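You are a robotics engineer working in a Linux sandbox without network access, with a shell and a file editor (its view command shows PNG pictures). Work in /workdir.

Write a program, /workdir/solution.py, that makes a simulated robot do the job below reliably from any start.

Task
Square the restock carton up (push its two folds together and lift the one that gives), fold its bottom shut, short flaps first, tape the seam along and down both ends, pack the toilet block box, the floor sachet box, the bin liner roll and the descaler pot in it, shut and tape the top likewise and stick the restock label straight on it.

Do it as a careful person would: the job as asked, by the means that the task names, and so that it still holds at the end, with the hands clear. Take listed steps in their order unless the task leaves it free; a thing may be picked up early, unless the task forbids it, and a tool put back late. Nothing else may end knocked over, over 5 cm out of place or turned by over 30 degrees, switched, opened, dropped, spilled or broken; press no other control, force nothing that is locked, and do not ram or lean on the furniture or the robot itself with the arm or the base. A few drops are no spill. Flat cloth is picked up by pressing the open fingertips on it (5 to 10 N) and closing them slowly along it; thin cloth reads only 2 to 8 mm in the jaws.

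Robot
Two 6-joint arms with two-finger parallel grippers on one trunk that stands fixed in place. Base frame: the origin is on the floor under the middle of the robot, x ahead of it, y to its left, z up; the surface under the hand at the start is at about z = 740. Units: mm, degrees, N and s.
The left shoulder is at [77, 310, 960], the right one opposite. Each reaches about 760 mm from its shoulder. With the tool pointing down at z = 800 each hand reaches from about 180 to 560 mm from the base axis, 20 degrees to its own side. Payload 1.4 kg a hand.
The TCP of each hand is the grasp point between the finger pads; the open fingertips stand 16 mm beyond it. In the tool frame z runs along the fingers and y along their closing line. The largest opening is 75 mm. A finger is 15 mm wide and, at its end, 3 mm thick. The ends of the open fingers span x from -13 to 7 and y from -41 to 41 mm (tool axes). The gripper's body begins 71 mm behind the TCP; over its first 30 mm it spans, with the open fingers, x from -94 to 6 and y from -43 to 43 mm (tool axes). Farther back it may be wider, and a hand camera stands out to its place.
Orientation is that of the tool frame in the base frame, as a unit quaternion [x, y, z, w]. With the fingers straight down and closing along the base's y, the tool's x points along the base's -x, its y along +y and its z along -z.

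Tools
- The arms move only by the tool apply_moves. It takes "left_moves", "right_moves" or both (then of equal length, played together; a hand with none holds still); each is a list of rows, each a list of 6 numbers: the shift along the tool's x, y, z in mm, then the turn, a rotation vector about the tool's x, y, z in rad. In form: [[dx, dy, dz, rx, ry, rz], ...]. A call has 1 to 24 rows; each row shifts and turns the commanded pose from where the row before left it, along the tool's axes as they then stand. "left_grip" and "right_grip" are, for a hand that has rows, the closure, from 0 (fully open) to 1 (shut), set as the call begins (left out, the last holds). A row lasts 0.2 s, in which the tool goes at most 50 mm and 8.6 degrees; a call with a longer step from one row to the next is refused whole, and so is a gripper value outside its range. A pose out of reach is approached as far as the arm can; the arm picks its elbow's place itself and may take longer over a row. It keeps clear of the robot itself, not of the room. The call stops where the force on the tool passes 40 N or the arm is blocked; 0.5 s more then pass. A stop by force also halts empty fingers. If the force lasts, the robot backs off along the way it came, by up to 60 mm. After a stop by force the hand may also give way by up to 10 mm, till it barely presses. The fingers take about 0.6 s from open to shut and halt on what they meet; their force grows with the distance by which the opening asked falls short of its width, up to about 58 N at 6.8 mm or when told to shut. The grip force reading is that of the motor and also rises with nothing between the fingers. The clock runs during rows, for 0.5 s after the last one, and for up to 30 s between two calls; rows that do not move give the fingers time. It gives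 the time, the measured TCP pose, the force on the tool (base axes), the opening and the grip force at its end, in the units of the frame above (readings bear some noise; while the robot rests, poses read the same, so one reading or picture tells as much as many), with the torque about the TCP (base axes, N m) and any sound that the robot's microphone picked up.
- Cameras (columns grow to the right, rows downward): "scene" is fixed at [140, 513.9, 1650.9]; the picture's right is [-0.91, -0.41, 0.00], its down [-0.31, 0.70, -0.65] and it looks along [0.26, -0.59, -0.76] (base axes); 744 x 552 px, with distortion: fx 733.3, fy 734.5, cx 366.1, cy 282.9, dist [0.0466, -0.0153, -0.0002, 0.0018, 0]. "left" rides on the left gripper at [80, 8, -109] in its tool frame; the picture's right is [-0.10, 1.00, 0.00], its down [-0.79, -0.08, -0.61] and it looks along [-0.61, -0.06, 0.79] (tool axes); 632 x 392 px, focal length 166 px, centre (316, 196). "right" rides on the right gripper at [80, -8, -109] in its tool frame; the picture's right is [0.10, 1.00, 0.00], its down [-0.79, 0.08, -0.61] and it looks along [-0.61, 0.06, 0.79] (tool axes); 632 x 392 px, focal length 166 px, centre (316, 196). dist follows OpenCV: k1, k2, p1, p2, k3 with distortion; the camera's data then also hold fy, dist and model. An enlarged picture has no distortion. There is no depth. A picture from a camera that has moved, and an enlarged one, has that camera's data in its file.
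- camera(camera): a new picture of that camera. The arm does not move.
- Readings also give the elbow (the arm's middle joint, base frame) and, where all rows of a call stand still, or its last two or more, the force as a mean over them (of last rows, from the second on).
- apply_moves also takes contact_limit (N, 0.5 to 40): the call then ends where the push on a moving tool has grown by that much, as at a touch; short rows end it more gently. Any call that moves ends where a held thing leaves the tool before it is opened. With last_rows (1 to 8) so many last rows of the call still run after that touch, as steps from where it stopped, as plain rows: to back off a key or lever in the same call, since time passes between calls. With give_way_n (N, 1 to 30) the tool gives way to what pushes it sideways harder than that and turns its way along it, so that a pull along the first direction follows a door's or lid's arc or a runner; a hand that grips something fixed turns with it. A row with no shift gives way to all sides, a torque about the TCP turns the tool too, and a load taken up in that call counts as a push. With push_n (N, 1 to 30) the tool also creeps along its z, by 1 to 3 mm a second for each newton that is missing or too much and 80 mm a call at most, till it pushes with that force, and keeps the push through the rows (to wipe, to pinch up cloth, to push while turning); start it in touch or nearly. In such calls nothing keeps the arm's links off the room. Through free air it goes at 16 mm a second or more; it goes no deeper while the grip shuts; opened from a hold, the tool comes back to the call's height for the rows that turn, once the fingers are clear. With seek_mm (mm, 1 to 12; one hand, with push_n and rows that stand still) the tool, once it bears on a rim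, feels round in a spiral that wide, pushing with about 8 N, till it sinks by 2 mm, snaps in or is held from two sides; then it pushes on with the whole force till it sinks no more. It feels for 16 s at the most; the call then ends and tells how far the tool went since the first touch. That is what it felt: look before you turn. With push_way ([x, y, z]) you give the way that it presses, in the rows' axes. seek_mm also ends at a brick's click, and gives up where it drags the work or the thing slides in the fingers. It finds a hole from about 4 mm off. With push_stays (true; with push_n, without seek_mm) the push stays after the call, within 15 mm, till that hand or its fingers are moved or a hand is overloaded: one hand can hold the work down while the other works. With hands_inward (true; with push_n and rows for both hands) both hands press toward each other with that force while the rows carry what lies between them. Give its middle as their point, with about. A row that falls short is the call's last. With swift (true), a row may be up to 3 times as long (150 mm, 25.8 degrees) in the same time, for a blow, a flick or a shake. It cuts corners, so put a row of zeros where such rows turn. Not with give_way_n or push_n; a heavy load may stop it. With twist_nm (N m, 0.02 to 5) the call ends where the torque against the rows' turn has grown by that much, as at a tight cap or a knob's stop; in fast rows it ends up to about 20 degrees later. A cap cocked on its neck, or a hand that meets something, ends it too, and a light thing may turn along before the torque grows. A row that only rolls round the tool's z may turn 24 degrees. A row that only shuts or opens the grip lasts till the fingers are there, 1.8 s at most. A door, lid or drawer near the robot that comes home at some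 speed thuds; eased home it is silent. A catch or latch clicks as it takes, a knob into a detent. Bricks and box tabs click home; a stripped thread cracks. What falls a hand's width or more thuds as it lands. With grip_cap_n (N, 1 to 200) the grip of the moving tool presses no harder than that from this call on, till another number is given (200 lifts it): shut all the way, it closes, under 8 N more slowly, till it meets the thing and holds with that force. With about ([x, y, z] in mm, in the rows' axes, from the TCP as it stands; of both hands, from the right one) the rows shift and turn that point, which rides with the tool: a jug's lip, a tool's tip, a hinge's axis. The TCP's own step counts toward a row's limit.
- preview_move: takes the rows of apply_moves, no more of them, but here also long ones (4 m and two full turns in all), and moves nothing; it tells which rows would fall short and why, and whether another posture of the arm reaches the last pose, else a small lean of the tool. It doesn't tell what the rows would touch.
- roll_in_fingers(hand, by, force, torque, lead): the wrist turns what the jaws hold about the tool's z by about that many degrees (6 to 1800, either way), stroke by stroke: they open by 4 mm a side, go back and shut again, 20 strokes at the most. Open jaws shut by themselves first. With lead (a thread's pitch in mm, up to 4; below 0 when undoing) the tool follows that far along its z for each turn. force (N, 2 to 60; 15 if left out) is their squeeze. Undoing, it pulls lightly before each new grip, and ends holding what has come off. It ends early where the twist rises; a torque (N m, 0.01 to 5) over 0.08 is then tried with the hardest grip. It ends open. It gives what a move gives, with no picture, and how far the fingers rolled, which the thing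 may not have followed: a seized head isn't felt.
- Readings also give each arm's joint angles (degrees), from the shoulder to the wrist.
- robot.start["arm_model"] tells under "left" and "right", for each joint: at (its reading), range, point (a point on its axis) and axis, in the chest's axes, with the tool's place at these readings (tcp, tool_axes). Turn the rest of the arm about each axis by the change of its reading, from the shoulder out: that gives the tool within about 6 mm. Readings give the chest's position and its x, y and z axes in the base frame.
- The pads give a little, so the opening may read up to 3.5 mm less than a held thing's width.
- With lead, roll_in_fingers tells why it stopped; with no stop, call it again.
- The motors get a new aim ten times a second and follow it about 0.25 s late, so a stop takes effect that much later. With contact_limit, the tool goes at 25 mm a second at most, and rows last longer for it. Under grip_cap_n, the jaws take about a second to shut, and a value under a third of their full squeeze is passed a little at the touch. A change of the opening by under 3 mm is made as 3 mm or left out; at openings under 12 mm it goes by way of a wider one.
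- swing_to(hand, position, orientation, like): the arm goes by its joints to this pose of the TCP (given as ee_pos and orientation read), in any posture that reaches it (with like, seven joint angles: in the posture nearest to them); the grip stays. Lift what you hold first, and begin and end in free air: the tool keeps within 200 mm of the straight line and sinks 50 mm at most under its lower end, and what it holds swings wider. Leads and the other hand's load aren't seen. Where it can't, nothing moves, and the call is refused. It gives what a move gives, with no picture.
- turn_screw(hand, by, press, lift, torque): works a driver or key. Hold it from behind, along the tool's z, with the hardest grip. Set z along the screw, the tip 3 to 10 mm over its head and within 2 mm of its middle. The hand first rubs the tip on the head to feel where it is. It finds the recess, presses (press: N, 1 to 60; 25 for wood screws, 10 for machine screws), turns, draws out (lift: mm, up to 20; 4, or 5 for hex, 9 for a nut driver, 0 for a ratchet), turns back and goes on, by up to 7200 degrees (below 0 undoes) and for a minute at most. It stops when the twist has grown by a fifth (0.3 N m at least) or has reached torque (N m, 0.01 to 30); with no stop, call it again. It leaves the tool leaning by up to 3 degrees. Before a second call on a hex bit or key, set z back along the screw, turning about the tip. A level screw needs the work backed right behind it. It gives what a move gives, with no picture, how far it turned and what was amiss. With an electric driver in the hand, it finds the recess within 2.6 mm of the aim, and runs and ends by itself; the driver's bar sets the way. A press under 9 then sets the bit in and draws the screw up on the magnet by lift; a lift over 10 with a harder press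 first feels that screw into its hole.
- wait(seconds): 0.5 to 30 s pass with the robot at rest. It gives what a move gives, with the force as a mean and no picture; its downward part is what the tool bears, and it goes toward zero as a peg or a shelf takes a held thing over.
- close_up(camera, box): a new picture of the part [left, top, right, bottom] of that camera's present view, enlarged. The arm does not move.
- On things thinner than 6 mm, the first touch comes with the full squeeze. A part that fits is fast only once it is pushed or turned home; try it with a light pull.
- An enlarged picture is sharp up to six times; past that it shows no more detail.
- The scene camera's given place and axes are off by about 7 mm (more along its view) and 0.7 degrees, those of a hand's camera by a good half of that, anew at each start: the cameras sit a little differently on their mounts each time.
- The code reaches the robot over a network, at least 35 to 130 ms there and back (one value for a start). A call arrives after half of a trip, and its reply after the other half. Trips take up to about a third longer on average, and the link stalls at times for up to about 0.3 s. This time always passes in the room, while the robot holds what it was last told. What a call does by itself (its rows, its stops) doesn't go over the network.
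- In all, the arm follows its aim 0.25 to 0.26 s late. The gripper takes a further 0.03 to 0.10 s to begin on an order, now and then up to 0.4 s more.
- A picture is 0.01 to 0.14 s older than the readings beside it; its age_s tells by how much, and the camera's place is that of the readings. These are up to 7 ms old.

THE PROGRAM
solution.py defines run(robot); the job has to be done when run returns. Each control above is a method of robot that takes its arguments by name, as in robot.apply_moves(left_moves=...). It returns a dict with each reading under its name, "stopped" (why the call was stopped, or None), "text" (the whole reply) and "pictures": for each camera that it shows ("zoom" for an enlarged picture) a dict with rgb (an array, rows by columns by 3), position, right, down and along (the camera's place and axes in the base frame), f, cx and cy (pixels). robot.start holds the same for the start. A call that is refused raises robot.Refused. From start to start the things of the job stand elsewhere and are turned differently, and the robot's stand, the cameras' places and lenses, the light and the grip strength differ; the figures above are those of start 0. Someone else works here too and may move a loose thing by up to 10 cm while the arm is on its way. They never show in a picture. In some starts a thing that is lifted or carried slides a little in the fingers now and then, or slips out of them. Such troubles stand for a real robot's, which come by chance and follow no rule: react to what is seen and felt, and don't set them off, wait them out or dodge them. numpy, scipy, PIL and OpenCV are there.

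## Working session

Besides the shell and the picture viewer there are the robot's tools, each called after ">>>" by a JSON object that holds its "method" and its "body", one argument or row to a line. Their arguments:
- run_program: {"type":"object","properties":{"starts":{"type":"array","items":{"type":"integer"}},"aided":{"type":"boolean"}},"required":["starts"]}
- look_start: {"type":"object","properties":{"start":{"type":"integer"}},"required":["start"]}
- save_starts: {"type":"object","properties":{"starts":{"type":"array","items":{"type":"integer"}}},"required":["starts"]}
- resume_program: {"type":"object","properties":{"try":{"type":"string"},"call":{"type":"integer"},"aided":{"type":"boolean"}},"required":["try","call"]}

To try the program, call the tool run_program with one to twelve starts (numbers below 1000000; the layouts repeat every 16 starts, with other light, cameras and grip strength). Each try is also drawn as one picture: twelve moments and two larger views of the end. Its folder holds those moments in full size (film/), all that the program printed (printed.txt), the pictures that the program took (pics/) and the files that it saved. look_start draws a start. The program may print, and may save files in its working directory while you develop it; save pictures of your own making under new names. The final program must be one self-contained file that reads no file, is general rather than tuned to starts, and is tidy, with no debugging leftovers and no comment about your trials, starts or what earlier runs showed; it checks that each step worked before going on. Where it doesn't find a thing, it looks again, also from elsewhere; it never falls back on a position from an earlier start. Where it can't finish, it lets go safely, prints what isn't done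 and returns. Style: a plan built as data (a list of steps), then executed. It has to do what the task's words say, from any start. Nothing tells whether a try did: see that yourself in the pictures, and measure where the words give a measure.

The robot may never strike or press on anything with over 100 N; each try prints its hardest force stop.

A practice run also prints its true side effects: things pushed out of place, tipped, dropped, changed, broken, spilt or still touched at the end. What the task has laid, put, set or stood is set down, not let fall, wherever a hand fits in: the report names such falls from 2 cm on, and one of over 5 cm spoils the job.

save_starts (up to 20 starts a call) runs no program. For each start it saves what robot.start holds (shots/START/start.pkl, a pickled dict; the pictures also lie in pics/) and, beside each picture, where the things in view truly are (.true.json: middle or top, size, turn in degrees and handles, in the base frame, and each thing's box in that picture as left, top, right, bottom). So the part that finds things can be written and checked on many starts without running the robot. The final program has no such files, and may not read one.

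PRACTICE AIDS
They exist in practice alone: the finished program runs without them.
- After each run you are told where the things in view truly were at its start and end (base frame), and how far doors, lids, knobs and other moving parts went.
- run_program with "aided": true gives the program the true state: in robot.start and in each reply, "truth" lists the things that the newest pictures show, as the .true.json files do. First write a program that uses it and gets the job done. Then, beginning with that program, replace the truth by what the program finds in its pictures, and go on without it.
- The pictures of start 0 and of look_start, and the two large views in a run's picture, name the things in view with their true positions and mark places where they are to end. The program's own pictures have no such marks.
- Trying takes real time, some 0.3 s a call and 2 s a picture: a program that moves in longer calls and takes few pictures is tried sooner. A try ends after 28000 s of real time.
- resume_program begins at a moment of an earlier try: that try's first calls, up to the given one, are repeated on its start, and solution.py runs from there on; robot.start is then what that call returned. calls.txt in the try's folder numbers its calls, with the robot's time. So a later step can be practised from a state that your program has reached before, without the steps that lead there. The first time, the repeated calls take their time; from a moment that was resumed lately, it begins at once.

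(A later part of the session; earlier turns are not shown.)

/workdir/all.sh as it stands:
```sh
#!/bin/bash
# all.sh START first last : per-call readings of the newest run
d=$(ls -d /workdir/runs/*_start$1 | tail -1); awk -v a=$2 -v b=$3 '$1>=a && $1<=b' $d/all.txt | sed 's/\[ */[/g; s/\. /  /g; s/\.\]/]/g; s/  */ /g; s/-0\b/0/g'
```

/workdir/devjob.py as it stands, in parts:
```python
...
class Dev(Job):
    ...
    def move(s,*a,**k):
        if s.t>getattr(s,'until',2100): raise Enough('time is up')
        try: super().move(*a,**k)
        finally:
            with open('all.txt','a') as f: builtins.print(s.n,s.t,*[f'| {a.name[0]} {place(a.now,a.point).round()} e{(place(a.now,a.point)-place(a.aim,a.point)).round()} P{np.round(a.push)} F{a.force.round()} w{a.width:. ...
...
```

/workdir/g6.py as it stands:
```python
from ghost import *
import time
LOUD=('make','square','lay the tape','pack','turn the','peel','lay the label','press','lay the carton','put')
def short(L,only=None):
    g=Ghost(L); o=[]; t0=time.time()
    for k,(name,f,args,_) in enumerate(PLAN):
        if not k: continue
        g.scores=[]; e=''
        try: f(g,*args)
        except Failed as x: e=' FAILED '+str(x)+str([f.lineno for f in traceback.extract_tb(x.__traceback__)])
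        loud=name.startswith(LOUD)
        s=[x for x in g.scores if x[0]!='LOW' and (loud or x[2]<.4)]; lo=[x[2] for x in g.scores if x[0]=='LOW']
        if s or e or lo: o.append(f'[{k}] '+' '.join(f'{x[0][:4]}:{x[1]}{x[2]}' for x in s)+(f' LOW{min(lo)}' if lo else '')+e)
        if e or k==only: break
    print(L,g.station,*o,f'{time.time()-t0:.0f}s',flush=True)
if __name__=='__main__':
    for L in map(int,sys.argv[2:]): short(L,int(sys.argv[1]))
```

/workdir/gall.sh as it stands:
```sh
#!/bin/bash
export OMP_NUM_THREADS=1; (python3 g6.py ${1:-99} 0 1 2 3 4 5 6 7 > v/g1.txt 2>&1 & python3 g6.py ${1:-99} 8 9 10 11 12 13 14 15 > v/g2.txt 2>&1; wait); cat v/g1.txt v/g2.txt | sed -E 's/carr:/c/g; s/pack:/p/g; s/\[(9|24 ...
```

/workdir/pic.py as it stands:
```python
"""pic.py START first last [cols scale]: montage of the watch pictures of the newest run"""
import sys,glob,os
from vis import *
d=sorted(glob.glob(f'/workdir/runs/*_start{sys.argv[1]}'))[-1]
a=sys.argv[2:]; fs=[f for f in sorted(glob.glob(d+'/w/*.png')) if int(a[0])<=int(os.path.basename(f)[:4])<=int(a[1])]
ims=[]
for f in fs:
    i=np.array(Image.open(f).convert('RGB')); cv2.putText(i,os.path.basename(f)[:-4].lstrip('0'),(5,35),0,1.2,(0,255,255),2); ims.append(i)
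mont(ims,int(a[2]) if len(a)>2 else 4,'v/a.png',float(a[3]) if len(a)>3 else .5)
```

```bash
cd /workdir && ./all.sh 77 330 336; echo; ./all.sh 77 352 357; echo; ./all.sh 77 374 379; echo; for s in 67 70 76 79 75 68; do n=$(grep -h "^clamped" runs/075_start$s/log.txt | grep w74 | head -1 | sed 's/.*#\([0-9]*\).*/\1/'); ./all.sh $s $((n-2)) $((n-2)); done; python3 pic.py 77 298 357 3 0.6
```

```text
331 687.6 | l [378 -31 910] e[0 1 -2] P[0 0 0] F[-3 2 2] w74 q[51 8 146 -45 103 28] | r [416 -285 927] e[0 -1 0] P[0 0 0] F[3 -4 0] w74 q[-27 12 129 20 10 -74]
332 689.6 | l [378 -31 910] e[0 1 -2] P[0 0 0] F[-2 2 1] w74 q[51 8 146 -45 103 28] | r [445 -253 894] e[-2 0 -3] P[0 0 0] F[0 -3 3] w74 q[-20 22 140 -39 11 -32]
333 691.7 | l [401 -19 865] e[1 2 -2] P[0 0 0] F[-1 4 1] w74 q[52 18 144 -53 104 29] | r [472 -255 862] e[-2 -1 -5] P[0 0 0] F[1 -3 -1] w74 q[-18 30 143 -56 14 -26]
334 693.4 | l [402 -22 867] e[1 -1 0] P[3 -10 0] F[-4 12 0] w74 q[52 18 143 -53 104 29] | r [469 -251 859] e[-5 3 -8] P[-3 10 0] F[2 -10 3] w75 q[-17 30 144 -56 14 -26]
335 695.5 | l [403 -12 890] e[0 0 0] P[0 0 0] F[0 1 0] w74 q[50 10 139 -35 102 34] | r [476 -254 894] e[0 0 0] P[0 0 0] F[-1 2 0] w74 q[-16 17 138 -28 18 -31]

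352 736.9 | l [375 -21 909] e[-1 2 -3] P[0 0 0] F[-3 2 1] w74 q[51 6 148 -45 103 28] | r [415 -265 924] e[2 -2 -2] P[0 0 0] F[0 -1 3] w74 q[-24 10 153 -55 20 -5]
353 738.3 | l [375 -21 909] e[-1 2 -3] P[0 0 0] F[-2 3 1] w74 q[51 6 148 -45 103 28] | r [432 -242 903] e[-2 0 -2] P[0 0 0] F[-1 -1 3] w74 q[-18 19 152 -66 25 -1]
354 740.4 | l [396 -12 865] e[-1 0 -2] P[0 0 0] F[-1 3 1] w74 q[52 17 146 -54 104 29] | r [457 -251 865] e[1 -1 -2] P[0 0 0] F[0 -2 4] w74 q[-14 28 154 -80 29 1]
355 742.3 | l [397 -15 868] e[0 -3 1] P[2 -10 0] F[-4 11 2] w74 q[52 17 146 -54 104 28] | r [454 -248 865] e[-1 1 -2] P[-2 10 0] F[2 -9 -1] w75 q[-14 29 155 -80 28 1]
356 744.5 | l [402 -4 893] e[0 0 0] P[0 0 0] F[-1 0 0] w74 q[50 8 140 -35 102 33] | r [461 -251 897] e[0 0 0] P[0 0 0] F[0 -1 0] w74 q[-13 12 150 -49 31 -4]

374 788.3 | l [377 -14 903] e[1 1 -2] P[0 0 0] F[-1 1 2] w74 q[51 7 149 -46 103 16] | r [418 -246 911] e[-1 -1 -4] P[0 0 0] F[-2 0 0] w74 q[-21 15 152 -57 19 -6]
375 789.4 | l [377 -14 903] e[1 1 -2] P[0 0 0] F[-1 1 1] w74 q[51 7 149 -46 103 16] | r [429 -236 901] e[-1 -1 -3] P[0 0 0] F[-3 -1 4] w74 q[-17 19 154 -68 26 0]
376 791.5 | l [400 -2 866] e[0 1 -1] P[0 0 0] F[-1 3 2] w74 q[53 17 147 -55 105 17] | r [453 -243 864] e[1 -2 -3] P[0 0 0] F[0 -1 -1] w74 q[-13 29 156 -82 30 2]
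377 793.2 | l [401 -6 868] e[0 -2 1] P[2 -10 0] F[-3 12 0] w74 q[53 17 146 -55 105 17] | r [449 -240 863] e[-3 2 -4] P[-2 10 0] F[4 -11 -1] w75 q[-13 29 156 -82 29 1]
378 794.8 | l [408 -4 907] e[3 0 7] P[2 -10 0] F[-4 13 -3] w74 q[50 7 141 -38 101 21] | r [451 -239 892] e[-6 4 -8] P[-2 10 0] F[4 -10 -6] w75 q[-12 12 152 -51 31 -3]

313 631.8 | l [395 -30 869] e[2 0 2] P[3 -10 0] F[-4 11 -1] w74 q[51 19 141 -52 103 28] | r [459 -262 864] e[-1 2 -3] P[-3 10 0] F[2 -11 1] w74 q[-18 27 144 -56 13 -13]
301 620.2 | l [361 -34 868] e[0 2 1] P[4 -9 0] F[-6 13 0] w74 q[58 16 120 -1 110 30] | r [450 -260 871] e[3 4 4] P[-4 9 0] F[5 -10 -2] w74 q[-17 28 141 -56 14 -11]
300 606.0 | l [376 -30 869] e[3 1 2] P[3 -10 0] F[-3 13 1] w74 q[54 21 144 -56 106 29] | r [435 -262 865] e[-4 4 -2] P[-3 10 0] F[3 -6 -3] w75 q[-20 27 151 -55 10 -32]
```

View /workdir/v/a.png

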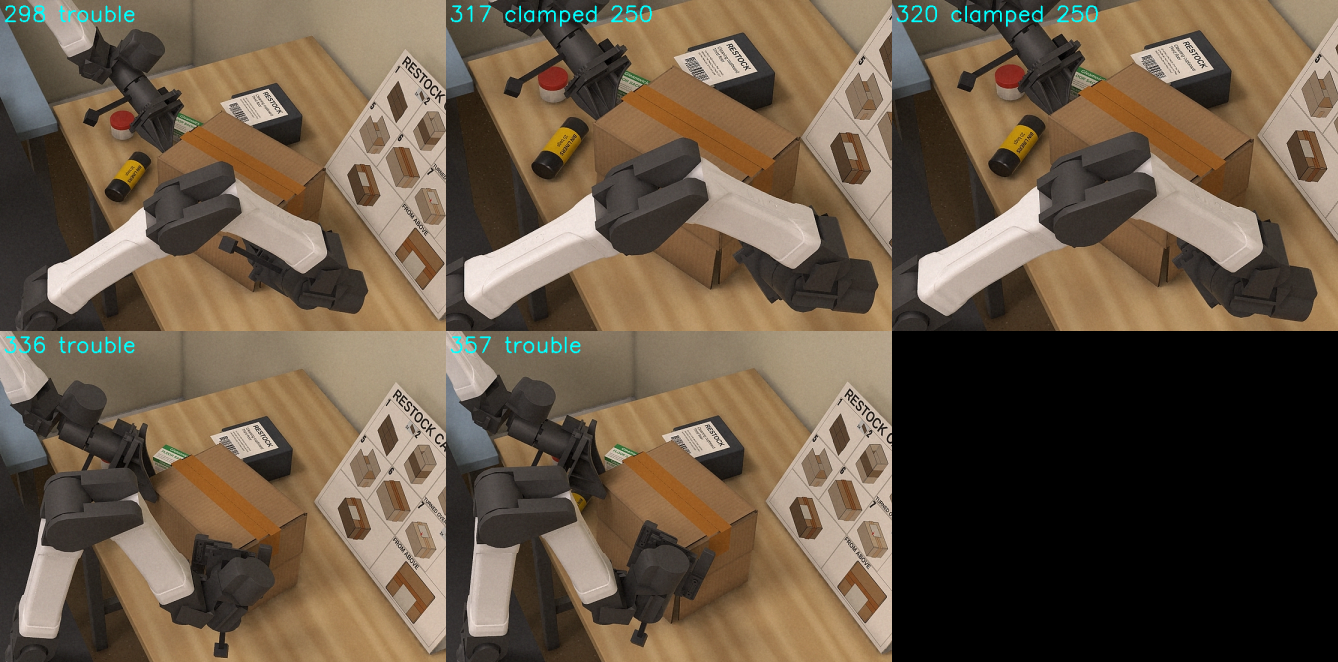

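```bash
cd /workdir && time ./gall.sh 2>&1 | cut -c1-420
```

```text
0 [ 440. -130.] [1] ct0.97 cb0.68 [2] squa:b1.04 [4] ct1.0 [12] shov:b0.58 turn:l1.04 turn:r0.64 [15] pt1.08 [16] pf0.83 [17] pb0.86 [18] pd0.86 [27] ct1.0 [28] shov:b0.6 [29] labe:l0.86 [30] dab:r1.42 [31] dab:l1.81 dab:r2.0 27s
1 [ 470. -130.] [1] nudg:b1.29 ct0.43 [2] squa:b1.16 [4] ct1.0 [7]  LOW2.0 [12] shov:b0.52 turn:l1.04 turn:r0.76 [15] pt1.08 [16] pf0.5 [17] cb0.75 pb0.86 [18] pd0.72 [27] ct1.0 [29] labe:r0.75 [30] dab:l1.91 [31] dab:l1.81 dab:r2.0 27s
2 [ 420. -130.] [1] cf0.75 [2] squa:b1.33 [4] ct1.0 [12] shov:b0.58 turn:l1.05 turn:r0.55 [14] astr:b0.35 [15] pt1.05 [16] pf0.95 [17] cb0.75 pb0.86 [18] pd1.06 [27] ct1.0 [28] shov:b0.61 [29] labe:l0.87 [30] dab:r1.98 [31] dab:l1.81 dab:r2.0 34s
3 [ 420. -130.] [1] cf0.77 [2] squa:b0.93 [4] ct1.0 [12] shov:b0.58 turn:l1.05 turn:r0.55 [14] astr:b0.35 [15] pt1.08 [16] pf0.95 [17] cb0.75 pb0.86 [18] pd1.06 [27] ct1.0 [28] shov:b0.61 [29] labe:l0.87 [30] dab:r1.98 [31] dab:l1.81 dab:r2.0 33s
4 [ 440. -130.] [1] cf0.75 [2] squa:b0.95 [4] ct1.0 [12] shov:b0.58 turn:l1.04 turn:r0.64 [15] ct0.92 pt1.07 [16] pf0.95 [17] cd0.77 cb0.74 pb0.86 LOW-0.8 [18] pd0.86 [27] ct1.0 [28] shov:b0.6 [29] labe:l0.86 [30] dab:r1.42 [31] dab:l1.81 dab:r2.0 39s
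5 [ 440. -130.] [1] nudg:b1.59 ct0.89 cb0.67 cd0.44 [2] squa:b1.33 [4] ct0.16 [12] shov:b0.58 turn:l1.04 turn:r0.64 [15] pt1.08 [16] pf0.83 [17] pb0.86 [18] pd0.56 [27] ct0.16 [28] shov:b0.41 [29] labe:l0.01 LOW2.4 [30] dab:r1.98 [31] dab:l1.81 dab:r2.0 37s
6 [ 470. -130.] [1] ct0.42 [2] squa:b0.52 [4] ct1.0 [7]  LOW2.0 [12] shov:b0.52 turn:l1.04 turn:r0.76 [15] ct0.95 pt1.08 [16] pf0.72 [17] cb0.75 pb0.86 [18] pd0.72 [27] ct1.0 [28] shov:b0.61 [29] labe:l0.87 [30] dab:r1.98 [31] dab:l1.81 dab:r2.0 33s
7 [ 440. -130.] [1] cd0.77 [2] squa:b1.06 [4] ct1.0 [12] shov:b0.58 turn:l1.04 turn:r0.64 [15] ct0.95 pt1.1 [16] pf0.83 [17] cb0.75 pb0.86 [18] pd0.86 [27] ct1.0 [28] shov:b0.61 [29] labe:l0.86 [30] dab:r1.42 [31] dab:l1.81 dab:r2.0 35s
8 [ 460. -130.] [1] ct0.89 cf0.75 [2] squa:b1.03 [4] ct1.0 [12] shov:b0.51 turn:l1.04 turn:r0.73 [15] pt1.08 [16] pf0.83 [17] pb0.72 [18] pd0.85 [27] ct1.0 [29] labe:r0.86 [30] dab:l1.9 [31] dab:l1.81 dab:r2.0 25s
9 [ 470. -130.] [1] ct0.8 cf0.63 cd0.65 [2] squa:b0.87 [4] ct0.96 [7]  LOW2.0 [12] shov:b0.52 turn:l1.04 turn:r0.76 [15] pt1.09 [16] pf0.72 [17] cb0.76 pb0.86 [18] pd0.72 [27] ct1.0 [28] shov:b0.61 [29] labe:r0.86 [30] dab:l1.67 [31] dab:l1.81 dab:r2.0 28s
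10 [ 420. -140.] [1] nudg:b1.56 ct0.94 cf0.75 [2] squa:b1.24 [4] ct1.0 [12] shov:b0.56 turn:l1.04 turn:r0.66 [15] pt1.11 [16] pf0.95 [17] pb0.81 [18] pd0.87 [27] ct1.0 [28] shov:b0.63 [29] labe:r0.79 [30] dab:l1.67 [31] dab:l1.81 dab:r2.0 33s
11 [ 460. -130.] [1] ct0.87 cf0.83 [2] squa:b1.13 [4] ct0.91 [12] shov:b0.51 turn:l1.04 turn:r0.73 [15] pt1.09 [16] pf0.95 [17] pb0.81 [18] pd0.85 [27] ct1.0 [29] labe:r0.86 [30] dab:l1.9 [31] dab:l1.81 dab:r2.0 28s
12 [ 430. -130.] [1] ct0.95 cf0.8 cb0.62 cd0.77 [2] squa:b1.01 [4] ct0.98 [12] shov:b0.58 turn:l1.04 turn:r0.6 [15] pt1.1 [16] pf0.95 [17] pb0.81 [18] pd0.84 [27] ct1.0 [28] shov:b0.6 [29] labe:r0.86 [30] dab:l1.91 [31] dab:l1.91 dab:r2.0 33s
13 [ 440. -130.] [1] ct0.5 cb0.75 [2] squa:b1.12 [4] ct1.0 [12] shov:b0.58 turn:l1.04 turn:r0.64 [15] pt1.08 [16] pf0.83 [17] pb0.86 [18] pd0.86 [27] ct1.0 [29] labe:r0.65 [30] dab:l1.91 [31] dab:l1.81 dab:r2.0 30s
14 [ 440. -130.] [1] ct0.92 cf0.75 [2] squa:b0.81 LOW-0.2 [12] shov:b0.58 turn:l1.04 turn:r0.64 [15] pt1.08 [16] pf0.95 [17] cb0.74 pb0.86 LOW1.3 [18] pd0.86 [28] shov:b0.61 [29] labe:l0.86 [30] dab:r1.42 [31] dab:l1.81 dab:r2.0 34s
15 [ 440. -130.] [1] ct0.57 cf0.75 cd0.77 [2] squa:b1.07 [4] ct1.0 [12] shov:b0.58 turn:l1.04 turn:r0.64 [15] pt1.08 [16] pf0.95 [17] pb0.81 [18] pd0.86 [27] ct1.0 [29] labe:r0.79 [30] dab:l1.91 [31] dab:l1.81 dab:r2.0 33s
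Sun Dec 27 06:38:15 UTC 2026
real	4m26.394s
user	8m22.294s
sys	0m3.733s
```

```bash
cd /workdir && cat sol_dev.py && cp sol_dev.py solution.py && sed -i "s/getattr(s,'until',2100)/getattr(s,'until',1950)/" devjob.py && for f in job scene core; do cp $f.py ${f}_v10.py; done; python3 build.py
```

```text
import os,sys; ENV=('numpy' in sys.modules,'cv2' in sys.modules,{k:v for k,v in os.environ.items() if 'THREAD' in k}); os.environ['OMP_NUM_THREADS']=os.environ['OPENBLAS_NUM_THREADS']='1'; sys.path.insert(0,'/workdir')
from devjob import *
cv2.setNumThreads(1)
@guard
def run(robot):
    log(ENV); j=fresh(robot); execute(j,0)
2364 lines 130192 chars; longest 153 over 140: 10
```

>>> {"method": "run_program", "body": {
  "starts": [80,81,82,84,85,87,88,89,90,91,93,94],
  "aided": true
}}

```text
start 80: the program ran to its end; ended at 1383 s after 690 calls; force stops 0; side effects: none; picture: runs/076_start80/film.png
truly, at the start (base frame, mm): toilet block box middle [415.0, 100.0, 760.0], turned 28.0 degrees; restock carton inside top [375.0, -135.0, 828.0], turned -90.0 degrees; floor sachet box middle [458.0, 237.0, 758.0], turned 58.0 degrees; bin liner roll middle [613.0, -26.0, 758.0], turned -118.0 degrees; descaler pot middle [323.0, 236.0, 760.0], turned -176.0 degrees; restock label middle [595.0, 115.0, 815.0], turned -90.0 degrees; restock carton front bottom flap middle [326.0, -135.0, 742.0], turned to 0.0 degrees (shut 90.0, open 0.0); restock carton left bottom flap middle [330.0, -100.0, 749.0], turned to 0.0 degrees (shut 90.0, open 0.0); restock carton left wall middle [420.0, -100.0, 749.0], turned to 2.0 degrees (shut 90.0, open 0.0); restock carton back bottom flap middle [326.0, -305.0, 752.0], turned to 0.0 degrees (shut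 90.0, open 0.0); restock carton back wall middle [420.0, -305.0, 752.0], turned to 178.0 degrees (shut 90.0, open 0.0); restock carton right bottom flap middle [330.0, -340.0, 745.0], turned to -0.0 degrees (shut 90.0, open 0.0); restock carton left top flap middle [510.0, -100.0, 749.0], turned to 0.0 degrees (shut 90.0, open 0.0); restock carton front top flap middle [514.0, -135.0, 742.0], turned to 0.0 degrees (shut 90.0, open 0.0); restock carton right wall middle [420.0, -340.0, 745.0], turned to 2.0 degrees (shut 90.0, open 0.0); restock carton back top flap middle [514.0, -305.0, 752.0], turned to 0.0 degrees (shut 90.0, open 0.0)
truly, at the end (base frame, mm): restock carton middle [545.0, -103.0, 792.0], turned -78.0 degrees; toilet block box middle [485.0, -69.0, 767.0], turned 106.0 degrees; restock carton inside top [460.0, -122.0, 748.0], turned -78.0 degrees; floor sachet box middle [513.0, -167.0, 765.0], turned -68.0 degrees; bin liner roll middle [428.0, -99.0, 765.0], turned -76.0 degrees; descaler pot middle [452.0, -184.0, 768.0], turned 115.0 degrees; restock label middle [451.0, -124.0, 845.0], turned -80.0 degrees; red tape gun middle [450.0, -573.0, 769.0], turned 10.0 degrees; restock carton right top flap middle [476.0, -202.0, 839.0], turned to 89.7 degrees (shut 90.0, open 0.0); restock carton right wall middle [486.0, -244.0, 792.0], turned to 87.7 degrees (shut 90.0, open 0.0); restock carton back top flap middle [419.0, -137.0, 843.0], turned to 89.9 degrees (shut 90.0, open 0.0); restock carton back wall middle [376.0, -146.0, 792.0], turned to 92.3 degrees (shut 90.0, open 0.0); restock carton back bottom flap middle [419.0, -137.0, 742.0], turned to 90.0 degrees (shut 90.0, open 0.0); restock carton front top flap middle [502.0, -112.0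, 843.0], turned to 89.9 degrees (shut 90.0, open 0.0)
truly, parts that move: restock carton front bottom flap turns from 90 (shut) to 0 (open) degrees: 0 at the start, -34.9 to 90.3 on the way, 90 at the end; restock carton left bottom flap turns from 90 (shut) to 0 (open) degrees: 0 at the start, 0 to 134.7 on the way, 89.7 at the end; restock carton left wall turns from 90 (shut) to 0 (open) degrees: 2 at the start, 2 to 135 on the way, 87.7 at the end; restock carton back bottom flap turns from 90 (shut) to 0 (open) degrees: 0 at the start, -44.8 to 90 on the way, 90 at the end; restock carton back wall turns from 90 (shut) to 0 (open) degrees: 178 at the start, 45 to 178 on the way, 92.3 at the end; restock carton right bottom flap turns from 90 (shut) to 0 (open) degrees: -0 at the start, -0 to 136.8 on the way, 89.7 at the end; restock carton left top flap turns from 90 (shut) to 0 (open) degrees: 0 at the start, 0 to 126.2 on the way, 89.7 at the end; restock carton front top flap turns from 90 (shut) to 0 (open) degrees: 0 at the start, -41 to 89.9 on the way, 89.9 at the end

start 81: the program ran to its end; ended at 1438 s after 726 calls; force stops 0; side effects: none; picture: runs/076_start81/film.png
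truly, at the start (base frame, mm): restock carton middle [494.0, -76.0, 742.0], turned -60.0 degrees; toilet block box middle [417.0, 139.0, 760.0], turned -17.0 degrees; restock carton inside top [456.0, -98.0, 828.0], turned -60.0 degrees; floor sachet box middle [554.0, 183.0, 758.0], turned 84.0 degrees; bin liner roll middle [458.0, 308.0, 758.0], turned -130.0 degrees; descaler pot middle [576.0, 290.0, 760.0], turned 150.0 degrees; restock label middle [748.0, 93.0, 815.0], turned -67.0 degrees; restock carton left bottom flap middle [399.0, -90.0, 749.0], turned to 0.0 degrees (shut 90.0, open 0.0); restock carton front bottom flap middle [413.0, -123.0, 742.0], turned to 0.0 degrees (shut 90.0, open 0.0); restock carton left wall middle [477.0, -46.0, 749.0], turned to 2.0 degrees (shut 90.0, open 0.0); restock carton back bottom flap middle [497.0, -270.0, 752.0], turned to 0.0 degrees (shut 90.0, open 0.0); restock carton back wall middle [578.0, -224.0, 752.0], turned to 178.0 degrees (shut 90.0, open 0.0); restock carton left top flap middle [555.0, -1.0, 749.0], turned to 0.0 degrees (shut 90.0, open 0.0); restock carton front top flap middle [576.0, -30.0, 742.0], turned to 0.0 degrees (shut 90.0, open 0.0); restock carton back top flap middle [660.0, -177.0, 752.0], turned to 0.0 degrees (shut 90.0, open 0.0)
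truly, at the end (base frame, mm): restock carton middle [538.0, -53.0, 792.0], turned -44.0 degrees; toilet block box middle [470.0, -62.0, 767.0], turned -41.0 degrees; restock carton inside top [478.0, -116.0, 748.0], turned -44.0 degrees; floor sachet box middle [561.0, -120.0, 765.0], turned 139.0 degrees; bin liner roll middle [432.0, -115.0, 765.0], turned -43.0 degrees; restock label middle [462.0, -126.0, 845.0], turned -43.0 degrees; restock carton back wall middle [422.0, -183.0, 792.0], turned to 92.3 degrees (shut 90.0, open 0.0); restock carton back top flap middle [452.0, -152.0, 843.0], turned to 90.0 degrees (shut 90.0, open 0.0); red tape gun middle [584.0, -485.0, 769.0], turned 9.0 degrees; restock carton right top flap middle [536.0, -174.0, 839.0], turned to 89.7 degrees (shut 90.0, open 0.0); restock carton right wall middle [568.0, -203.0, 792.0], turned to 87.7 degrees (shut 90.0, open 0.0); restock carton back bottom flap middle [452.0, -152.0, 742.0], turned to 90.0 degrees (shut 90.0, open 0.0); restock carton left top flap middle [425.0, -62.0, 839.0], turned to 89.7 degrees (shut 90.0, open 0.0); restock carton front top flap middle [508.0, -84.0, 843.0], turned to 89.9 degrees (shut 90.0, open 0.0)
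truly, parts that move: restock carton left bottom flap turns from 90 (shut) to 0 (open) degrees: 0 at the start, 0 to 133.6 on the way, 89.7 at the end; restock carton front bottom flap turns from 90 (shut) to 0 (open) degrees: 0 at the start, -37.1 to 90.3 on the way, 90 at the end; restock carton left wall turns from 90 (shut) to 0 (open) degrees: 2 at the start, 2 to 135 on the way, 87.7 at the end; restock carton back bottom flap turns from 90 (shut) to 0 (open) degrees: 0 at the start, -41.7 to 90 on the way, 90 at the end; restock carton back wall turns from 90 (shut) to 0 (open) degrees: 178 at the start, 45 to 178 on the way, 92.3 at the end; restock carton left top flap turns from 90 (shut) to 0 (open) degrees: 0 at the start, 0 to 126.2 on the way, 89.7 at the end; restock carton front top flap turns from 90 (shut) to 0 (open) degrees: 0 at the start, -46.5 to 90 on the way, 89.9 at the end; restock carton back top flap turns from 90 (shut) to 0 (open) degrees: 0 at the start, -40.4 to 90.3 on the way, 90 at the end

start 82: the program ran to its end; ended at 1606 s after 776 calls; force stops 0; side effects: floor sachet box was let fall 2 cm into its place; picture: runs/076_start82/film.png
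truly, at the start (base frame, mm): restock carton middle [373.0, -120.0, 742.0], turned -97.0 degrees; toilet block box middle [296.0, 132.0, 760.0], turned -75.0 degrees; restock carton inside top [329.0, -114.0, 828.0], turned -97.0 degrees; floor sachet box middle [403.0, 83.0, 758.0], turned -142.0 degrees; bin liner roll middle [275.0, 302.0, 758.0], turned -86.0 degrees; descaler pot middle [372.0, 310.0, 760.0], turned 21.0 degrees; restock label middle [579.0, 194.0, 815.0], turned -105.0 degrees; restock carton left bottom flap middle [288.0, -74.0, 749.0], turned to 0.0 degrees (shut 90.0, open 0.0); restock carton left wall middle [378.0, -85.0, 749.0], turned to 2.0 degrees (shut 90.0, open 0.0); restock carton front bottom flap middle [280.0, -108.0, 742.0], turned to 0.0 degrees (shut 90.0, open 0.0); restock carton left top flap middle [467.0, -97.0, 749.0], turned to 0.0 degrees (shut 90.0, open 0.0); restock carton front top flap middle [466.0, -132.0, 742.0], turned to 0.0 degrees (shut 90.0, open 0.0); restock carton back bottom flap middle [258.0, -277.0, 752.0], turned to 0.0 degrees (shut 90.0, open 0.0); restock carton back wall middle [352.0, -288.0, 752.0], turned to 178.0 degrees (shut 90.0, open 0.0); restock carton right bottom flap middle [258.0, -312.0, 745.0], turned to -0.0 degrees (shut 90.0, open 0.0); restock carton right wall middle [347.0, -324.0, 745.0], turned to 2.0 degrees (shut 90.0, open 0.0)
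truly, at the end (base frame, mm): restock carton middle [551.0, -103.0, 792.0], turned -81.0 degrees; toilet block box middle [505.0, -71.0, 767.0], turned 98.0 degrees; restock carton inside top [466.0, -117.0, 748.0], turned -81.0 degrees; floor sachet box middle [530.0, -167.0, 765.0], turned -74.0 degrees; bin liner roll middle [440.0, -97.0, 765.0], turned 101.0 degrees; descaler pot middle [461.0, -181.0, 768.0], turned -23.0 degrees; restock label middle [452.0, -119.0, 845.0], turned -82.0 degrees; red tape gun middle [445.0, -536.0, 769.0], turned -1.0 degrees; restock carton right top flap middle [477.0, -198.0, 839.0], turned to 89.7 degrees (shut 90.0, open 0.0); restock carton right wall middle [485.0, -240.0, 792.0], turned to 87.7 degrees (shut 90.0, open 0.0); restock carton back top flap middle [424.0, -130.0, 843.0], turned to 90.0 degrees (shut 90.0, open 0.0); restock carton back wall middle [381.0, -137.0, 792.0], turned to 92.3 degrees (shut 90.0, open 0.0); restock carton back bottom flap middle [424.0, -130.0, 742.0], turned to 90.0 degrees (shut 90.0, open 0.0); restock carton front top flap middle [509.0, -110.0, 843.0], turned to 90.0 degrees (shut 90.0, open 0.0)
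truly, parts that move: restock carton left bottom flap turns from 90 (shut) to 0 (open) degrees: 0 at the start, 0 to 135.3 on the way, 89.7 at the end; restock carton left wall turns from 90 (shut) to 0 (open) degrees: 2 at the start, 2 to 135 on the way, 87.7 at the end; restock carton front bottom flap turns from 90 (shut) to 0 (open) degrees: 0 at the start, -39 to 90.3 on the way, 90 at the end; restock carton left top flap turns from 90 (shut) to 0 (open) degrees: 0 at the start, 0 to 126.2 on the way, 89.7 at the end; restock carton front top flap turns from 90 (shut) to 0 (open) degrees: 0 at the start, -55.1 to 90.1 on the way, 90 at the end; restock carton back bottom flap turns from 90 (shut) to 0 (open) degrees: 0 at the start, -56.3 to 90 on the way, 90 at the end; restock carton back wall turns from 90 (shut) to 0 (open) degrees: 178 at the start, 45 to 178 on the way, 92.3 at the end; restock carton right bottom flap turns from 90 (shut) to 0 (open) degrees: -0 at the start, -0.6 to 134 on the way, 89.7 at the end

start 84: the program ran to its end; ended at 1956 s after 889 calls; force stops 0; side effects: none; picture: runs/076_start84/film.png
truly, at the start (base frame, mm): restock carton middle [528.0, -138.0, 742.0], turned -91.0 degrees; toilet block box middle [523.0, 133.0, 760.0], turned -23.0 degrees; restock carton inside top [484.0, -137.0, 828.0], turned -91.0 degrees; floor sachet box middle [325.0, -61.0, 758.0], turned 50.0 degrees; bin liner roll middle [613.0, 249.0, 758.0], turned -164.0 degrees; descaler pot middle [394.0, 131.0, 760.0], turned -111.0 degrees; restock label middle [665.0, 113.0, 815.0], turned -91.0 degrees; restock carton left bottom flap middle [439.0, -102.0, 749.0], turned to 0.0 degrees (shut 90.0, open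 0.0); restock carton front bottom flap middle [434.0, -137.0, 742.0], turned to 0.0 degrees (shut 90.0, open 0.0); restock carton left wall middle [529.0, -103.0, 749.0], turned to 2.0 degrees (shut 90.0, open 0.0); restock carton back bottom flap middle [432.0, -307.0, 752.0], turned to 0.0 degrees (shut 90.0, open 0.0); restock carton back wall middle [526.0, -308.0, 752.0], turned to 178.0 degrees (shut 90.0, open 0.0); restock carton left top flap middle [619.0, -104.0, 749.0], turned to 0.0 degrees (shut 90.0, open 0.0); restock carton front top flap middle [622.0, -139.0, 742.0], turned to 0.0 degrees (shut 90.0, open 0.0); restock carton back top flap middle [620.0, -309.0, 752.0], turned to 0.0 degrees (shut 90.0, open 0.0)
truly, at the end (base frame, mm): restock carton middle [572.0, -114.0, 792.0], turned -85.0 degrees; toilet block box middle [524.0, -66.0, 767.0], turned 98.0 degrees; restock carton inside top [485.0, -121.0, 748.0], turned -85.0 degrees; floor sachet box middle [542.0, -185.0, 765.0], turned -71.0 degrees; descaler pot middle [483.0, -188.0, 768.0], turned -153.0 degrees; restock label middle [475.0, -122.0, 846.0], turned -85.0 degrees; restock carton front top flap middle [529.0, -117.0, 843.0], turned to 89.5 degrees (shut 90.0, open 0.0); restock carton back top flap middle [442.0, -131.0, 843.0], turned to 90.0 degrees (shut 90.0, open 0.0); restock carton left top flap middle [480.0, -46.0, 839.0], turned to 89.7 degrees (shut 90.0, open 0.0); restock carton right top flap middle [491.0, -203.0, 839.0], turned to 89.7 degrees (shut 90.0, open 0.0); restock carton back wall middle [399.0, -135.0, 792.0], turned to 92.1 degrees (shut 90.0, open 0.0); restock carton front bottom flap middle [529.0, -117.0, 742.0], turned to 90.0 degrees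 (shut 90.0, open 0.0); restock carton back bottom flap middle [442.0, -131.0, 742.0], turned to 90.0 degrees (shut 90.0, open 0.0); restock carton left wall middle [475.0, -3.0, 792.0], turned to 87.9 degrees (shut 90.0, open 0.0); restock carton right wall middle [496.0, -246.0, 792.0], turned to 87.9 degrees (shut 90.0, open 0.0); restock carton left bottom flap middle [480.0, -46.0, 745.0], turned to 89.7 degrees (shut 90.0, open 0.0)
truly, parts that move: restock carton left bottom flap turns from 90 (shut) to 0 (open) degrees: 0 at the start, 0 to 131.1 on the way, 89.7 at the end; restock carton front bottom flap turns from 90 (shut) to 0 (open) degrees: 0 at the start, -24.5 to 90.3 on the way, 90 at the end; restock carton left wall turns from 90 (shut) to 0 (open) degrees: 2 at the start, 2 to 135 on the way, 87.9 at the end; restock carton back bottom flap turns from 90 (shut) to 0 (open) degrees: 0 at the start, -58.5 to 90 on the way, 90 at the end; restock carton back wall turns from 90 (shut) to 0 (open) degrees: 178 at the start, 45 to 178 on the way, 92.1 at the end; restock carton left top flap turns from 90 (shut) to 0 (open) degrees: 0 at the start, 0 to 126.3 on the way, 89.7 at the end; restock carton front top flap turns from 90 (shut) to 0 (open) degrees: 0 at the start, -56.2 to 89.5 on the way, 89.5 at the end; restock carton back top flap turns from 90 (shut) to 0 (open) degrees: 0 at the start, -18.7 to 90.3 on the way, 90 at the end

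start 85: the program ran to its end; ended at 1693 s after 813 calls; force stops 0; side effects: none; picture: runs/076_start85/film.png
truly, at the start (base frame, mm): restock carton middle [327.0, -169.0, 742.0], turned -147.0 degrees; toilet block box middle [483.0, 9.0, 760.0], turned -18.0 degrees; restock carton inside top [302.0, -131.0, 828.0], turned -147.0 degrees; floor sachet box middle [623.0, 205.0, 758.0], turned -138.0 degrees; bin liner roll middle [642.0, -16.0, 758.0], turned -151.0 degrees; descaler pot middle [421.0, 92.0, 760.0], turned 120.0 degrees; restock label middle [727.0, -107.0, 815.0], turned -164.0 degrees; restock carton left top flap middle [405.0, -225.0, 749.0], turned to 0.0 degrees (shut 90.0, open 0.0); restock carton front top flap middle [378.0, -247.0, 742.0], turned to 0.0 degrees (shut 90.0, open 0.0); restock carton left wall middle [356.0, -150.0, 749.0], turned to 2.0 degrees (shut 90.0, open 0.0); restock carton left bottom flap middle [307.0, -74.0, 749.0], turned to 0.0 degrees (shut 90.0, open 0.0); restock carton front bottom flap middle [275.0, -90.0, 742.0], turned to 0.0 degrees (shut 90.0, open 0.0); restock carton back top flap middle [236.0, -340.0, 752.0], turned to 0.0 degrees (shut 90.0, open 0.0); restock carton back wall middle [184.0, -261.0, 752.0], turned to 178.0 degrees (shut 90.0, open 0.0); restock carton back bottom flap middle [133.0, -183.0, 752.0], turned to 0.0 degrees (shut 90.0, open 0.0); carton leaflet middle [493.0, -480.0, 873.0], turned -135.0 degrees
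truly, at the end (base frame, mm): restock carton middle [518.0, -125.0, 792.0], turned -94.0 degrees; toilet block box middle [476.0, -79.0, 767.0], turned 91.0 degrees; restock carton inside top [431.0, -119.0, 748.0], turned -94.0 degrees; bin liner roll middle [413.0, -82.0, 765.0], turned 88.0 degrees; descaler pot middle [404.0, -188.0, 768.0], turned 110.0 degrees; restock label middle [418.0, -120.0, 845.0], turned -95.0 degrees; carton leaflet middle [495.0, -490.0, 873.0], turned -135.0 degrees; red tape gun middle [150.0, -572.0, 769.0], turned -47.0 degrees; restock carton right wall middle [422.0, -244.0, 792.0], turned to 87.7 degrees (shut 90.0, open 0.0); restock carton right top flap middle [424.0, -201.0, 839.0], turned to 89.7 degrees (shut 90.0, open 0.0); restock carton back top flap middle [387.0, -122.0, 843.0], turned to 90.0 degrees (shut 90.0, open 0.0); restock carton back wall middle [344.0, -120.0, 792.0], turned to 92.3 degrees (shut 90.0, open 0.0); restock carton front top flap middle [475.0, -122.0, 843.0], turned to 90.0 degrees (shut 90.0, open 0.0); restock carton back bottom flap middle [387.0, -122.0, 742.0], turned to 90.0 degrees (shut 90.0, open 0.0)
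truly, parts that move: restock carton left top flap turns from 90 (shut) to 0 (open) degrees: 0 at the start, -0.1 to 126.2 on the way, 89.7 at the end; restock carton front top flap turns from 90 (shut) to 0 (open) degrees: 0 at the start, -43.6 to 90 on the way, 90 at the end; restock carton left wall turns from 90 (shut) to 0 (open) degrees: 2 at the start, 2 to 135 on the way, 87.7 at the end; restock carton left bottom flap turns from 90 (shut) to 0 (open) degrees: 0 at the start, -2.9 to 131.8 on the way, 89.7 at the end; restock carton front bottom flap turns from 90 (shut) to 0 (open) degrees: 0 at the start, -36.9 to 90.3 on the way, 90 at the end; restock carton back top flap turns from 90 (shut) to 0 (open) degrees: 0 at the start, -47.6 to 90.3 on the way, 90 at the end; restock carton back wall turns from 90 (shut) to 0 (open) degrees: 178 at the start, 45 to 178 on the way, 92.3 at the end; restock carton back bottom flap turns from 90 (shut) to 0 (open) degrees: 0 at the start, -56.6 to 90.3 on the way, 90 at the end

start 87: the program ran to its end; ended at 605 s after 305 calls; force stops 0; side effects: none; picture: runs/076_start87/film.png
truly, at the start (base frame, mm): toilet block box middle [365.0, 351.0, 760.0], turned -37.0 degrees; restock carton inside top [425.0, -35.0, 828.0], turned -90.0 degrees; floor sachet box middle [362.0, 162.0, 758.0], turned 135.0 degrees; bin liner roll middle [390.0, 265.0, 758.0], turned 1.0 degrees; descaler pot middle [559.0, 176.0, 760.0], turned 116.0 degrees; restock label middle [645.0, 215.0, 815.0], turned -90.0 degrees; restock carton front bottom flap middle [376.0, -35.0, 742.0], turned to 0.0 degrees (shut 90.0, open 0.0); restock carton left bottom flap middle [380.0, 0.0, 749.0],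 turned to 0.0 degrees (shut 90.0, open 0.0); restock carton back bottom flap middle [376.0, -205.0, 752.0], turned to 0.0 degrees (shut 90.0, open 0.0); restock carton right bottom flap middle [380.0, -240.0, 745.0], turned to -0.0 degrees (shut 90.0, open 0.0); restock carton left wall middle [470.0, 0.0, 749.0], turned to 2.0 degrees (shut 90.0, open 0.0); restock carton back wall middle [470.0, -205.0, 752.0], turned to 178.0 degrees (shut 90.0, open 0.0); restock carton right wall middle [470.0, -240.0, 745.0], turned to 2.0 degrees (shut 90.0, open 0.0); restock carton left top flap middle [560.0, 0.0, 749.0], turned to 0.0 degrees (shut 90.0, open 0.0); label feeder middle [671.0, 215.0, 777.0], turned -90.0 degrees; restock carton front top flap middle [564.0, -35.0, 742.0], turned to 0.0 degrees (shut 90.0, open 0.0)
truly, at the end (base frame, mm): restock carton middle [394.0, -198.0, 876.0], turned -43.0 degrees; toilet block box middle [365.0, 351.0, 760.0], turned -37.0 degrees; restock carton inside top [453.0, -134.0, 921.0], turned -43.0 degrees; floor sachet box middle [361.0, 168.0, 758.0], turned 137.0 degrees; bin liner roll middle [390.0, 265.0, 758.0], turned 1.0 degrees; descaler pot middle [528.0, 268.0, 761.0], turned 119.0 degrees; restock label middle [645.0, 215.0, 815.0], turned -90.0 degrees; red tape gun middle [689.0, -570.0, 789.0], turned 107.0 degrees; restock carton right wall middle [545.0, -219.0, 876.0], turned to 87.9 degrees (shut 90.0, open 0.0); restock carton right bottom flap middle [514.0, -189.0, 924.0], turned to 88.9 degrees (shut 90.0, open 0.0); restock carton right top flap middle [544.0, -219.0, 787.0], turned to -0.0 degrees (shut 90.0, open 0.0)
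truly, parts that move: restock carton front bottom flap turns from 90 (shut) to 0 (open) degrees: 0 at the start, -36.6 to 90.3 on the way, 53.3 at the end; restock carton left bottom flap turns from 90 (shut) to 0 (open) degrees: 0 at the start, 0 to 136.8 on the way, 88.9 at the end; restock carton back bottom flap turns from 90 (shut) to 0 (open) degrees: 0 at the start, -49.9 to 90.1 on the way, 53.1 at the end; restock carton right bottom flap turns from 90 (shut) to 0 (open) degrees: -0 at the start, -0 to 134.4 on the way, 88.9 at the end; restock carton left wall turns from 90 (shut) to 0 (open) degrees: 2 at the start, 2 to 135 on the way, 87.9 at the end; restock carton back wall turns from 90 (shut) to 0 (open) degrees: 178 at the start, 45 to 178 on the way, 92.1 at the end; restock carton right wall turns from 90 (shut) to 0 (open) degrees: 2 at the start, 2 to 135 on the way, 87.9 at the end; restock carton left top flap turns from 90 (shut) to 0 (open) degrees: 0 at the start, 0 to 0 on the way, 0 at the end

start 88: the program ran to its end; ended at 768 s after 319 calls; force stops 0; side effects: restock carton is still touched; picture: runs/076_start88/film.png
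truly, at the start (base frame, mm): restock carton middle [486.0, -176.0, 742.0], turned -97.0 degrees; toilet block box middle [419.0, 19.0, 760.0], turned 143.0 degrees; restock carton inside top [441.0, -170.0, 828.0], turned -97.0 degrees; floor sachet box middle [599.0, 65.0, 758.0], turned 126.0 degrees; bin liner roll middle [377.0, 199.0, 758.0], turned -83.0 degrees; descaler pot middle [454.0, 117.0, 760.0], turned -105.0 degrees; restock label middle [725.0, 60.0, 815.0], turned -61.0 degrees; restock carton front bottom flap middle [393.0, -164.0, 742.0], turned to 0.0 degrees (shut 90.0, open 0.0); restock carton left bottom flap middle [401.0, -130.0, 749.0], turned to 0.0 degrees (shut 90.0, open 0.0); restock carton back bottom flap middle [371.0, -333.0, 752.0], turned to 0.0 degrees (shut 90.0, open 0.0); restock carton left wall middle [490.0, -141.0, 749.0], turned to 2.0 degrees (shut 90.0, open 0.0); restock carton back wall middle [464.0, -344.0, 752.0], turned to 178.0 degrees (shut 90.0, open 0.0); restock carton left top flap middle [579.0, -152.0, 749.0], turned to 0.0 degrees (shut 90.0, open 0.0); restock carton front top flap middle [579.0, -188.0, 742.0], turned to 0.0 degrees (shut 90.0, open 0.0); restock carton back top flap middle [557.0, -356.0, 752.0], turned to 0.0 degrees (shut 90.0, open 0.0); red tape gun middle [516.0, -546.0, 769.0], turned 13.0 degrees
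truly, at the end (base frame, mm): restock carton middle [178.0, -122.0, 819.0], turned -90.0 degrees; toilet block box middle [518.0, -680.0, 760.0], turned 159.0 degrees; restock carton inside top [240.0, -122.0, 894.0], turned -90.0 degrees; floor sachet box middle [599.0, 65.0, 758.0], turned 126.0 degrees; bin liner roll middle [377.0, 199.0, 758.0], turned -83.0 degrees; descaler pot middle [454.0, 117.0, 760.0], turned -105.0 degrees; restock label middle [725.0, 60.0, 815.0], turned -61.0 degrees; red tape gun middle [499.0, -532.0, 769.0], turned 49.0 degrees
truly, parts that move: restock carton front bottom flap turns from 90 (shut) to 0 (open) degrees: 0 at the start, -32.9 to 0.1 on the way, -12 at the end; restock carton left bottom flap turns from 90 (shut) to 0 (open) degrees: 0 at the start, 0 to 0.6 on the way, 0.5 at the end; restock carton back bottom flap turns from 90 (shut) to 0 (open) degrees: 0 at the start, -60.7 to 5.6 on the way, -26.4 at the end; restock carton left wall turns from 90 (shut) to 0 (open) degrees: 2 at the start, 2 to 135 on the way, 77.7 at the end; restock carton back wall turns from 90 (shut) to 0 (open) degrees: 178 at the start, 45 to 178 on the way, 102.4 at the end; restock carton left top flap turns from 90 (shut) to 0 (open) degrees: 0 at the start, 0 to 0.3 on the way, 0.1 at the end; restock carton front top flap turns from 90 (shut) to 0 (open) degrees: 0 at the start, 0 to 12.2 on the way, 0.5 at the end; restock carton back top flap turns from 90 (shut) to 0 (open) degrees: 0 at the start, -1.3 to 1.6 on the way, -0.9 at the end

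start 89: the program ran to its end; ended at 1455 s after 713 calls; force stops 0; side effects: none; picture: runs/076_start89/film.png
truly, at the start (base frame, mm): toilet block box middle [388.0, -42.0, 760.0], turned -91.0 degrees; restock carton inside top [475.0, -235.0, 828.0], turned -90.0 degrees; floor sachet box middle [515.0, -21.0, 758.0], turned 132.0 degrees; bin liner roll middle [508.0, 161.0, 758.0], turned -145.0 degrees; descaler pot middle [609.0, 25.0, 760.0], turned 66.0 degrees; restock label middle [695.0, 15.0, 815.0], turned -90.0 degrees; restock carton front bottom flap middle [426.0, -235.0, 742.0], turned to 0.0 degrees (shut 90.0, open 0.0); restock carton left bottom flap middle [430.0, -200.0, 749.0], turned to 0.0 degrees (shut 90.0, open 0.0); restock carton back bottom flap middle [426.0, -405.0, 752.0], turned to 0.0 degrees (shut 90.0, open 0.0); restock carton left wall middle [520.0, -200.0, 749.0], turned to 2.0 degrees (shut 90.0, open 0.0); restock carton right bottom flap middle [430.0, -440.0, 745.0], turned to -0.0 degrees (shut 90.0, open 0.0); restock carton back wall middle [520.0, -405.0, 752.0], turned to 178.0 degrees (shut 90.0, open 0.0); restock carton right wall middle [520.0, -440.0, 745.0], turned to 2.0 degrees (shut 90.0, open 0.0); restock carton left top flap middle [610.0, -200.0, 749.0], turned to 0.0 degrees (shut 90.0, open 0.0); restock carton front top flap middle [614.0, -235.0, 742.0], turned to 0.0 degrees (shut 90.0, open 0.0); restock carton back top flap middle [614.0, -405.0, 752.0], turned to 0.0 degrees (shut 90.0, open 0.0)
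truly, at the end (base frame, mm): restock carton middle [580.0, -186.0, 792.0], turned -82.0 degrees; toilet block box middle [530.0, -154.0, 767.0], turned 103.0 degrees; restock carton inside top [494.0, -198.0, 748.0], turned -82.0 degrees; floor sachet box middle [554.0, -247.0, 765.0], turned 107.0 degrees; bin liner roll middle [468.0, -178.0, 765.0], turned -78.0 degrees; descaler pot middle [495.0, -261.0, 768.0], turned 22.0 degrees; restock label middle [488.0, -202.0, 845.0], turned -80.0 degrees; restock carton right top flap middle [504.0, -279.0, 839.0], turned to 89.8 degrees (shut 90.0, open 0.0); restock carton right wall middle [511.0, -322.0, 792.0], turned to 87.8 degrees (shut 90.0, open 0.0); restock carton back top flap middle [452.0, -211.0, 843.0], turned to 90.1 degrees (shut 90.0, open 0.0); restock carton back wall middle [409.0, -216.0, 792.0], turned to 92.2 degrees (shut 90.0, open 0.0); restock carton back bottom flap middle [452.0, -211.0, 742.0], turned to 90.0 degrees (shut 90.0, open 0.0); restock carton front top flap middle [537.0, -192.0, 843.0], turned to 90.1 degrees (shut 90.0, open 0.0); restock carton left top flap middle [485.0, -123.0, 839.0], turned to 89.8 degrees (shut 90.0, open 0.0); red tape gun middle [543.0, -673.0, 769.0], turned 9.0 degrees; tip board middle [40.0, 665.0, 749.0], turned 0.0 degrees
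truly, parts that move: restock carton front bottom flap turns from 90 (shut) to 0 (open) degrees: 0 at the start, -42.3 to 90.3 on the way, 90 at the end; restock carton left bottom flap turns from 90 (shut) to 0 (open) degrees: 0 at the start, 0 to 132.6 on the way, 89.7 at the end; restock carton back bottom flap turns from 90 (shut) to 0 (open) degrees: 0 at the start, -44.6 to 90.3 on the way, 90 at the end; restock carton left wall turns from 90 (shut) to 0 (open) degrees: 2 at the start, 2 to 135 on the way, 87.8 at the end; restock carton right bottom flap turns from 90 (shut) to 0 (open) degrees: -0 at the start, -0 to 132.3 on the way, 89.7 at the end; restock carton back wall turns from 90 (shut) to 0 (open) degrees: 178 at the start, 45 to 178 on the way, 92.2 at the end; restock carton right wall turns from 90 (shut) to 0 (open) degrees: 2 at the start, 2 to 135 on the way, 87.8 at the end; restock carton left top flap turns from 90 (shut) to 0 (open) degrees: 0 at the start, 0 to 126.2 on the way, 89.8 at the end

start 90: the program ran to its end; ended at 1613 s after 806 calls; force stops 0; side effects: none; picture: runs/076_start90/film.png
truly, at the start (base frame, mm): restock carton middle [452.0, -285.0, 742.0], turned -73.0 degrees; toilet block box middle [355.0, -53.0, 760.0], turned -99.0 degrees; restock carton inside top [409.0, -299.0, 828.0], turned -73.0 degrees; floor sachet box middle [501.0, 1.0, 758.0], turned 21.0 degrees; bin liner roll middle [421.0, 129.0, 758.0], turned 30.0 degrees; descaler pot middle [617.0, 158.0, 760.0], turned 140.0 degrees; restock label middle [647.0, -44.0, 815.0], turned -64.0 degrees; restock carton left bottom flap middle [356.0, -279.0, 749.0], turned to 0.0 degrees (shut 90.0, open 0.0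); restock carton front bottom flap middle [362.0, -313.0, 742.0], turned to 0.0 degrees (shut 90.0, open 0.0); restock carton left wall middle [441.0, -252.0, 749.0], turned to 2.0 degrees (shut 90.0, open 0.0); restock carton back bottom flap middle [413.0, -476.0, 752.0], turned to 0.0 degrees (shut 90.0, open 0.0); restock carton left top flap middle [527.0, -225.0, 749.0], turned to 0.0 degrees (shut 90.0, open 0.0); restock carton front top flap middle [541.0, -257.0, 742.0], turned to 0.0 degrees (shut 90.0, open 0.0); restock carton back wall middle [502.0, -448.0, 752.0], turned to 178.0 degrees (shut 90.0, open 0.0); restock carton right bottom flap middle [427.0, -508.0, 745.0], turned to -0.0 degrees (shut 90.0, open 0.0); restock carton right wall middle [513.0, -481.0, 745.0], turned to 2.0 degrees (shut 90.0, open 0.0)
truly, at the end (base frame, mm): restock carton middle [475.0, -167.0, 792.0], turned -84.0 degrees; toilet block box middle [426.0, -125.0, 767.0], turned 100.0 degrees; restock carton inside top [389.0, -176.0, 748.0], turned -84.0 degrees; floor sachet box middle [435.0, -229.0, 765.0], turned -73.0 degrees; bin liner roll middle [364.0, -147.0, 765.0], turned 100.0 degrees; restock label middle [382.0, -185.0, 845.0], turned -87.0 degrees; restock carton right top flap middle [397.0, -255.0, 839.0], turned to 89.7 degrees (shut 90.0, open 0.0); restock carton right wall middle [401.0, -298.0, 792.0], turned to 89.4 degrees (shut 90.0, open 0.0); restock carton back top flap middle [346.0, -182.0, 843.0], turned to 89.8 degrees (shut 90.0, open 0.0); restock carton back wall middle [303.0, -186.0, 792.0], turned to 90.6 degrees (shut 90.0, open 0.0); restock carton front top flap middle [432.0, -171.0, 843.0], turned to 89.7 degrees (shut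 90.0, open 0.0); red tape gun middle [476.0, -648.0, 769.0], turned 0.0 degrees; restock carton back bottom flap middle [346.0, -182.0, 742.0], turned to 90.0 degrees (shut 90.0, open 0.0); restock carton left top flap middle [381.0, -98.0, 839.0], turned to 89.7 degrees (shut 90.0, open 0.0); restock carton front bottom flap middle [432.0, -171.0, 742.0], turned to 90.0 degrees (shut 90.0, open 0.0); restock carton left bottom flap middle [381.0, -98.0, 745.0], turned to 89.7 degrees (shut 90.0, open 0.0)
truly, parts that move: restock carton left bottom flap turns from 90 (shut) to 0 (open) degrees: 0 at the start, 0 to 131.3 on the way, 89.7 at the end; restock carton front bottom flap turns from 90 (shut) to 0 (open) degrees: 0 at the start, -38.1 to 90.3 on the way, 90 at the end; restock carton left wall turns from 90 (shut) to 0 (open) degrees: 2 at the start, 2 to 135 on the way, 89.4 at the end; restock carton back bottom flap turns from 90 (shut) to 0 (open) degrees: 0 at the start, -49.7 to 90.3 on the way, 90 at the end; restock carton left top flap turns from 90 (shut) to 0 (open) degrees: 0 at the start, 0 to 126.3 on the way, 89.7 at the end; restock carton front top flap turns from 90 (shut) to 0 (open) degrees: 0 at the start, -51.1 to 89.8 on the way, 89.7 at the end; restock carton back wall turns from 90 (shut) to 0 (open) degrees: 178 at the start, 45 to 178 on the way, 90.6 at the end; restock carton right bottom flap turns from 90 (shut) to 0 (open) degrees: -0 at the start, -0.1 to 135.8 on the way, 89.7 at the end

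start 91: the program ran to its end; ended at 1548 s after 792 calls; force stops 0; side effects: none; picture: runs/076_start91/film.png
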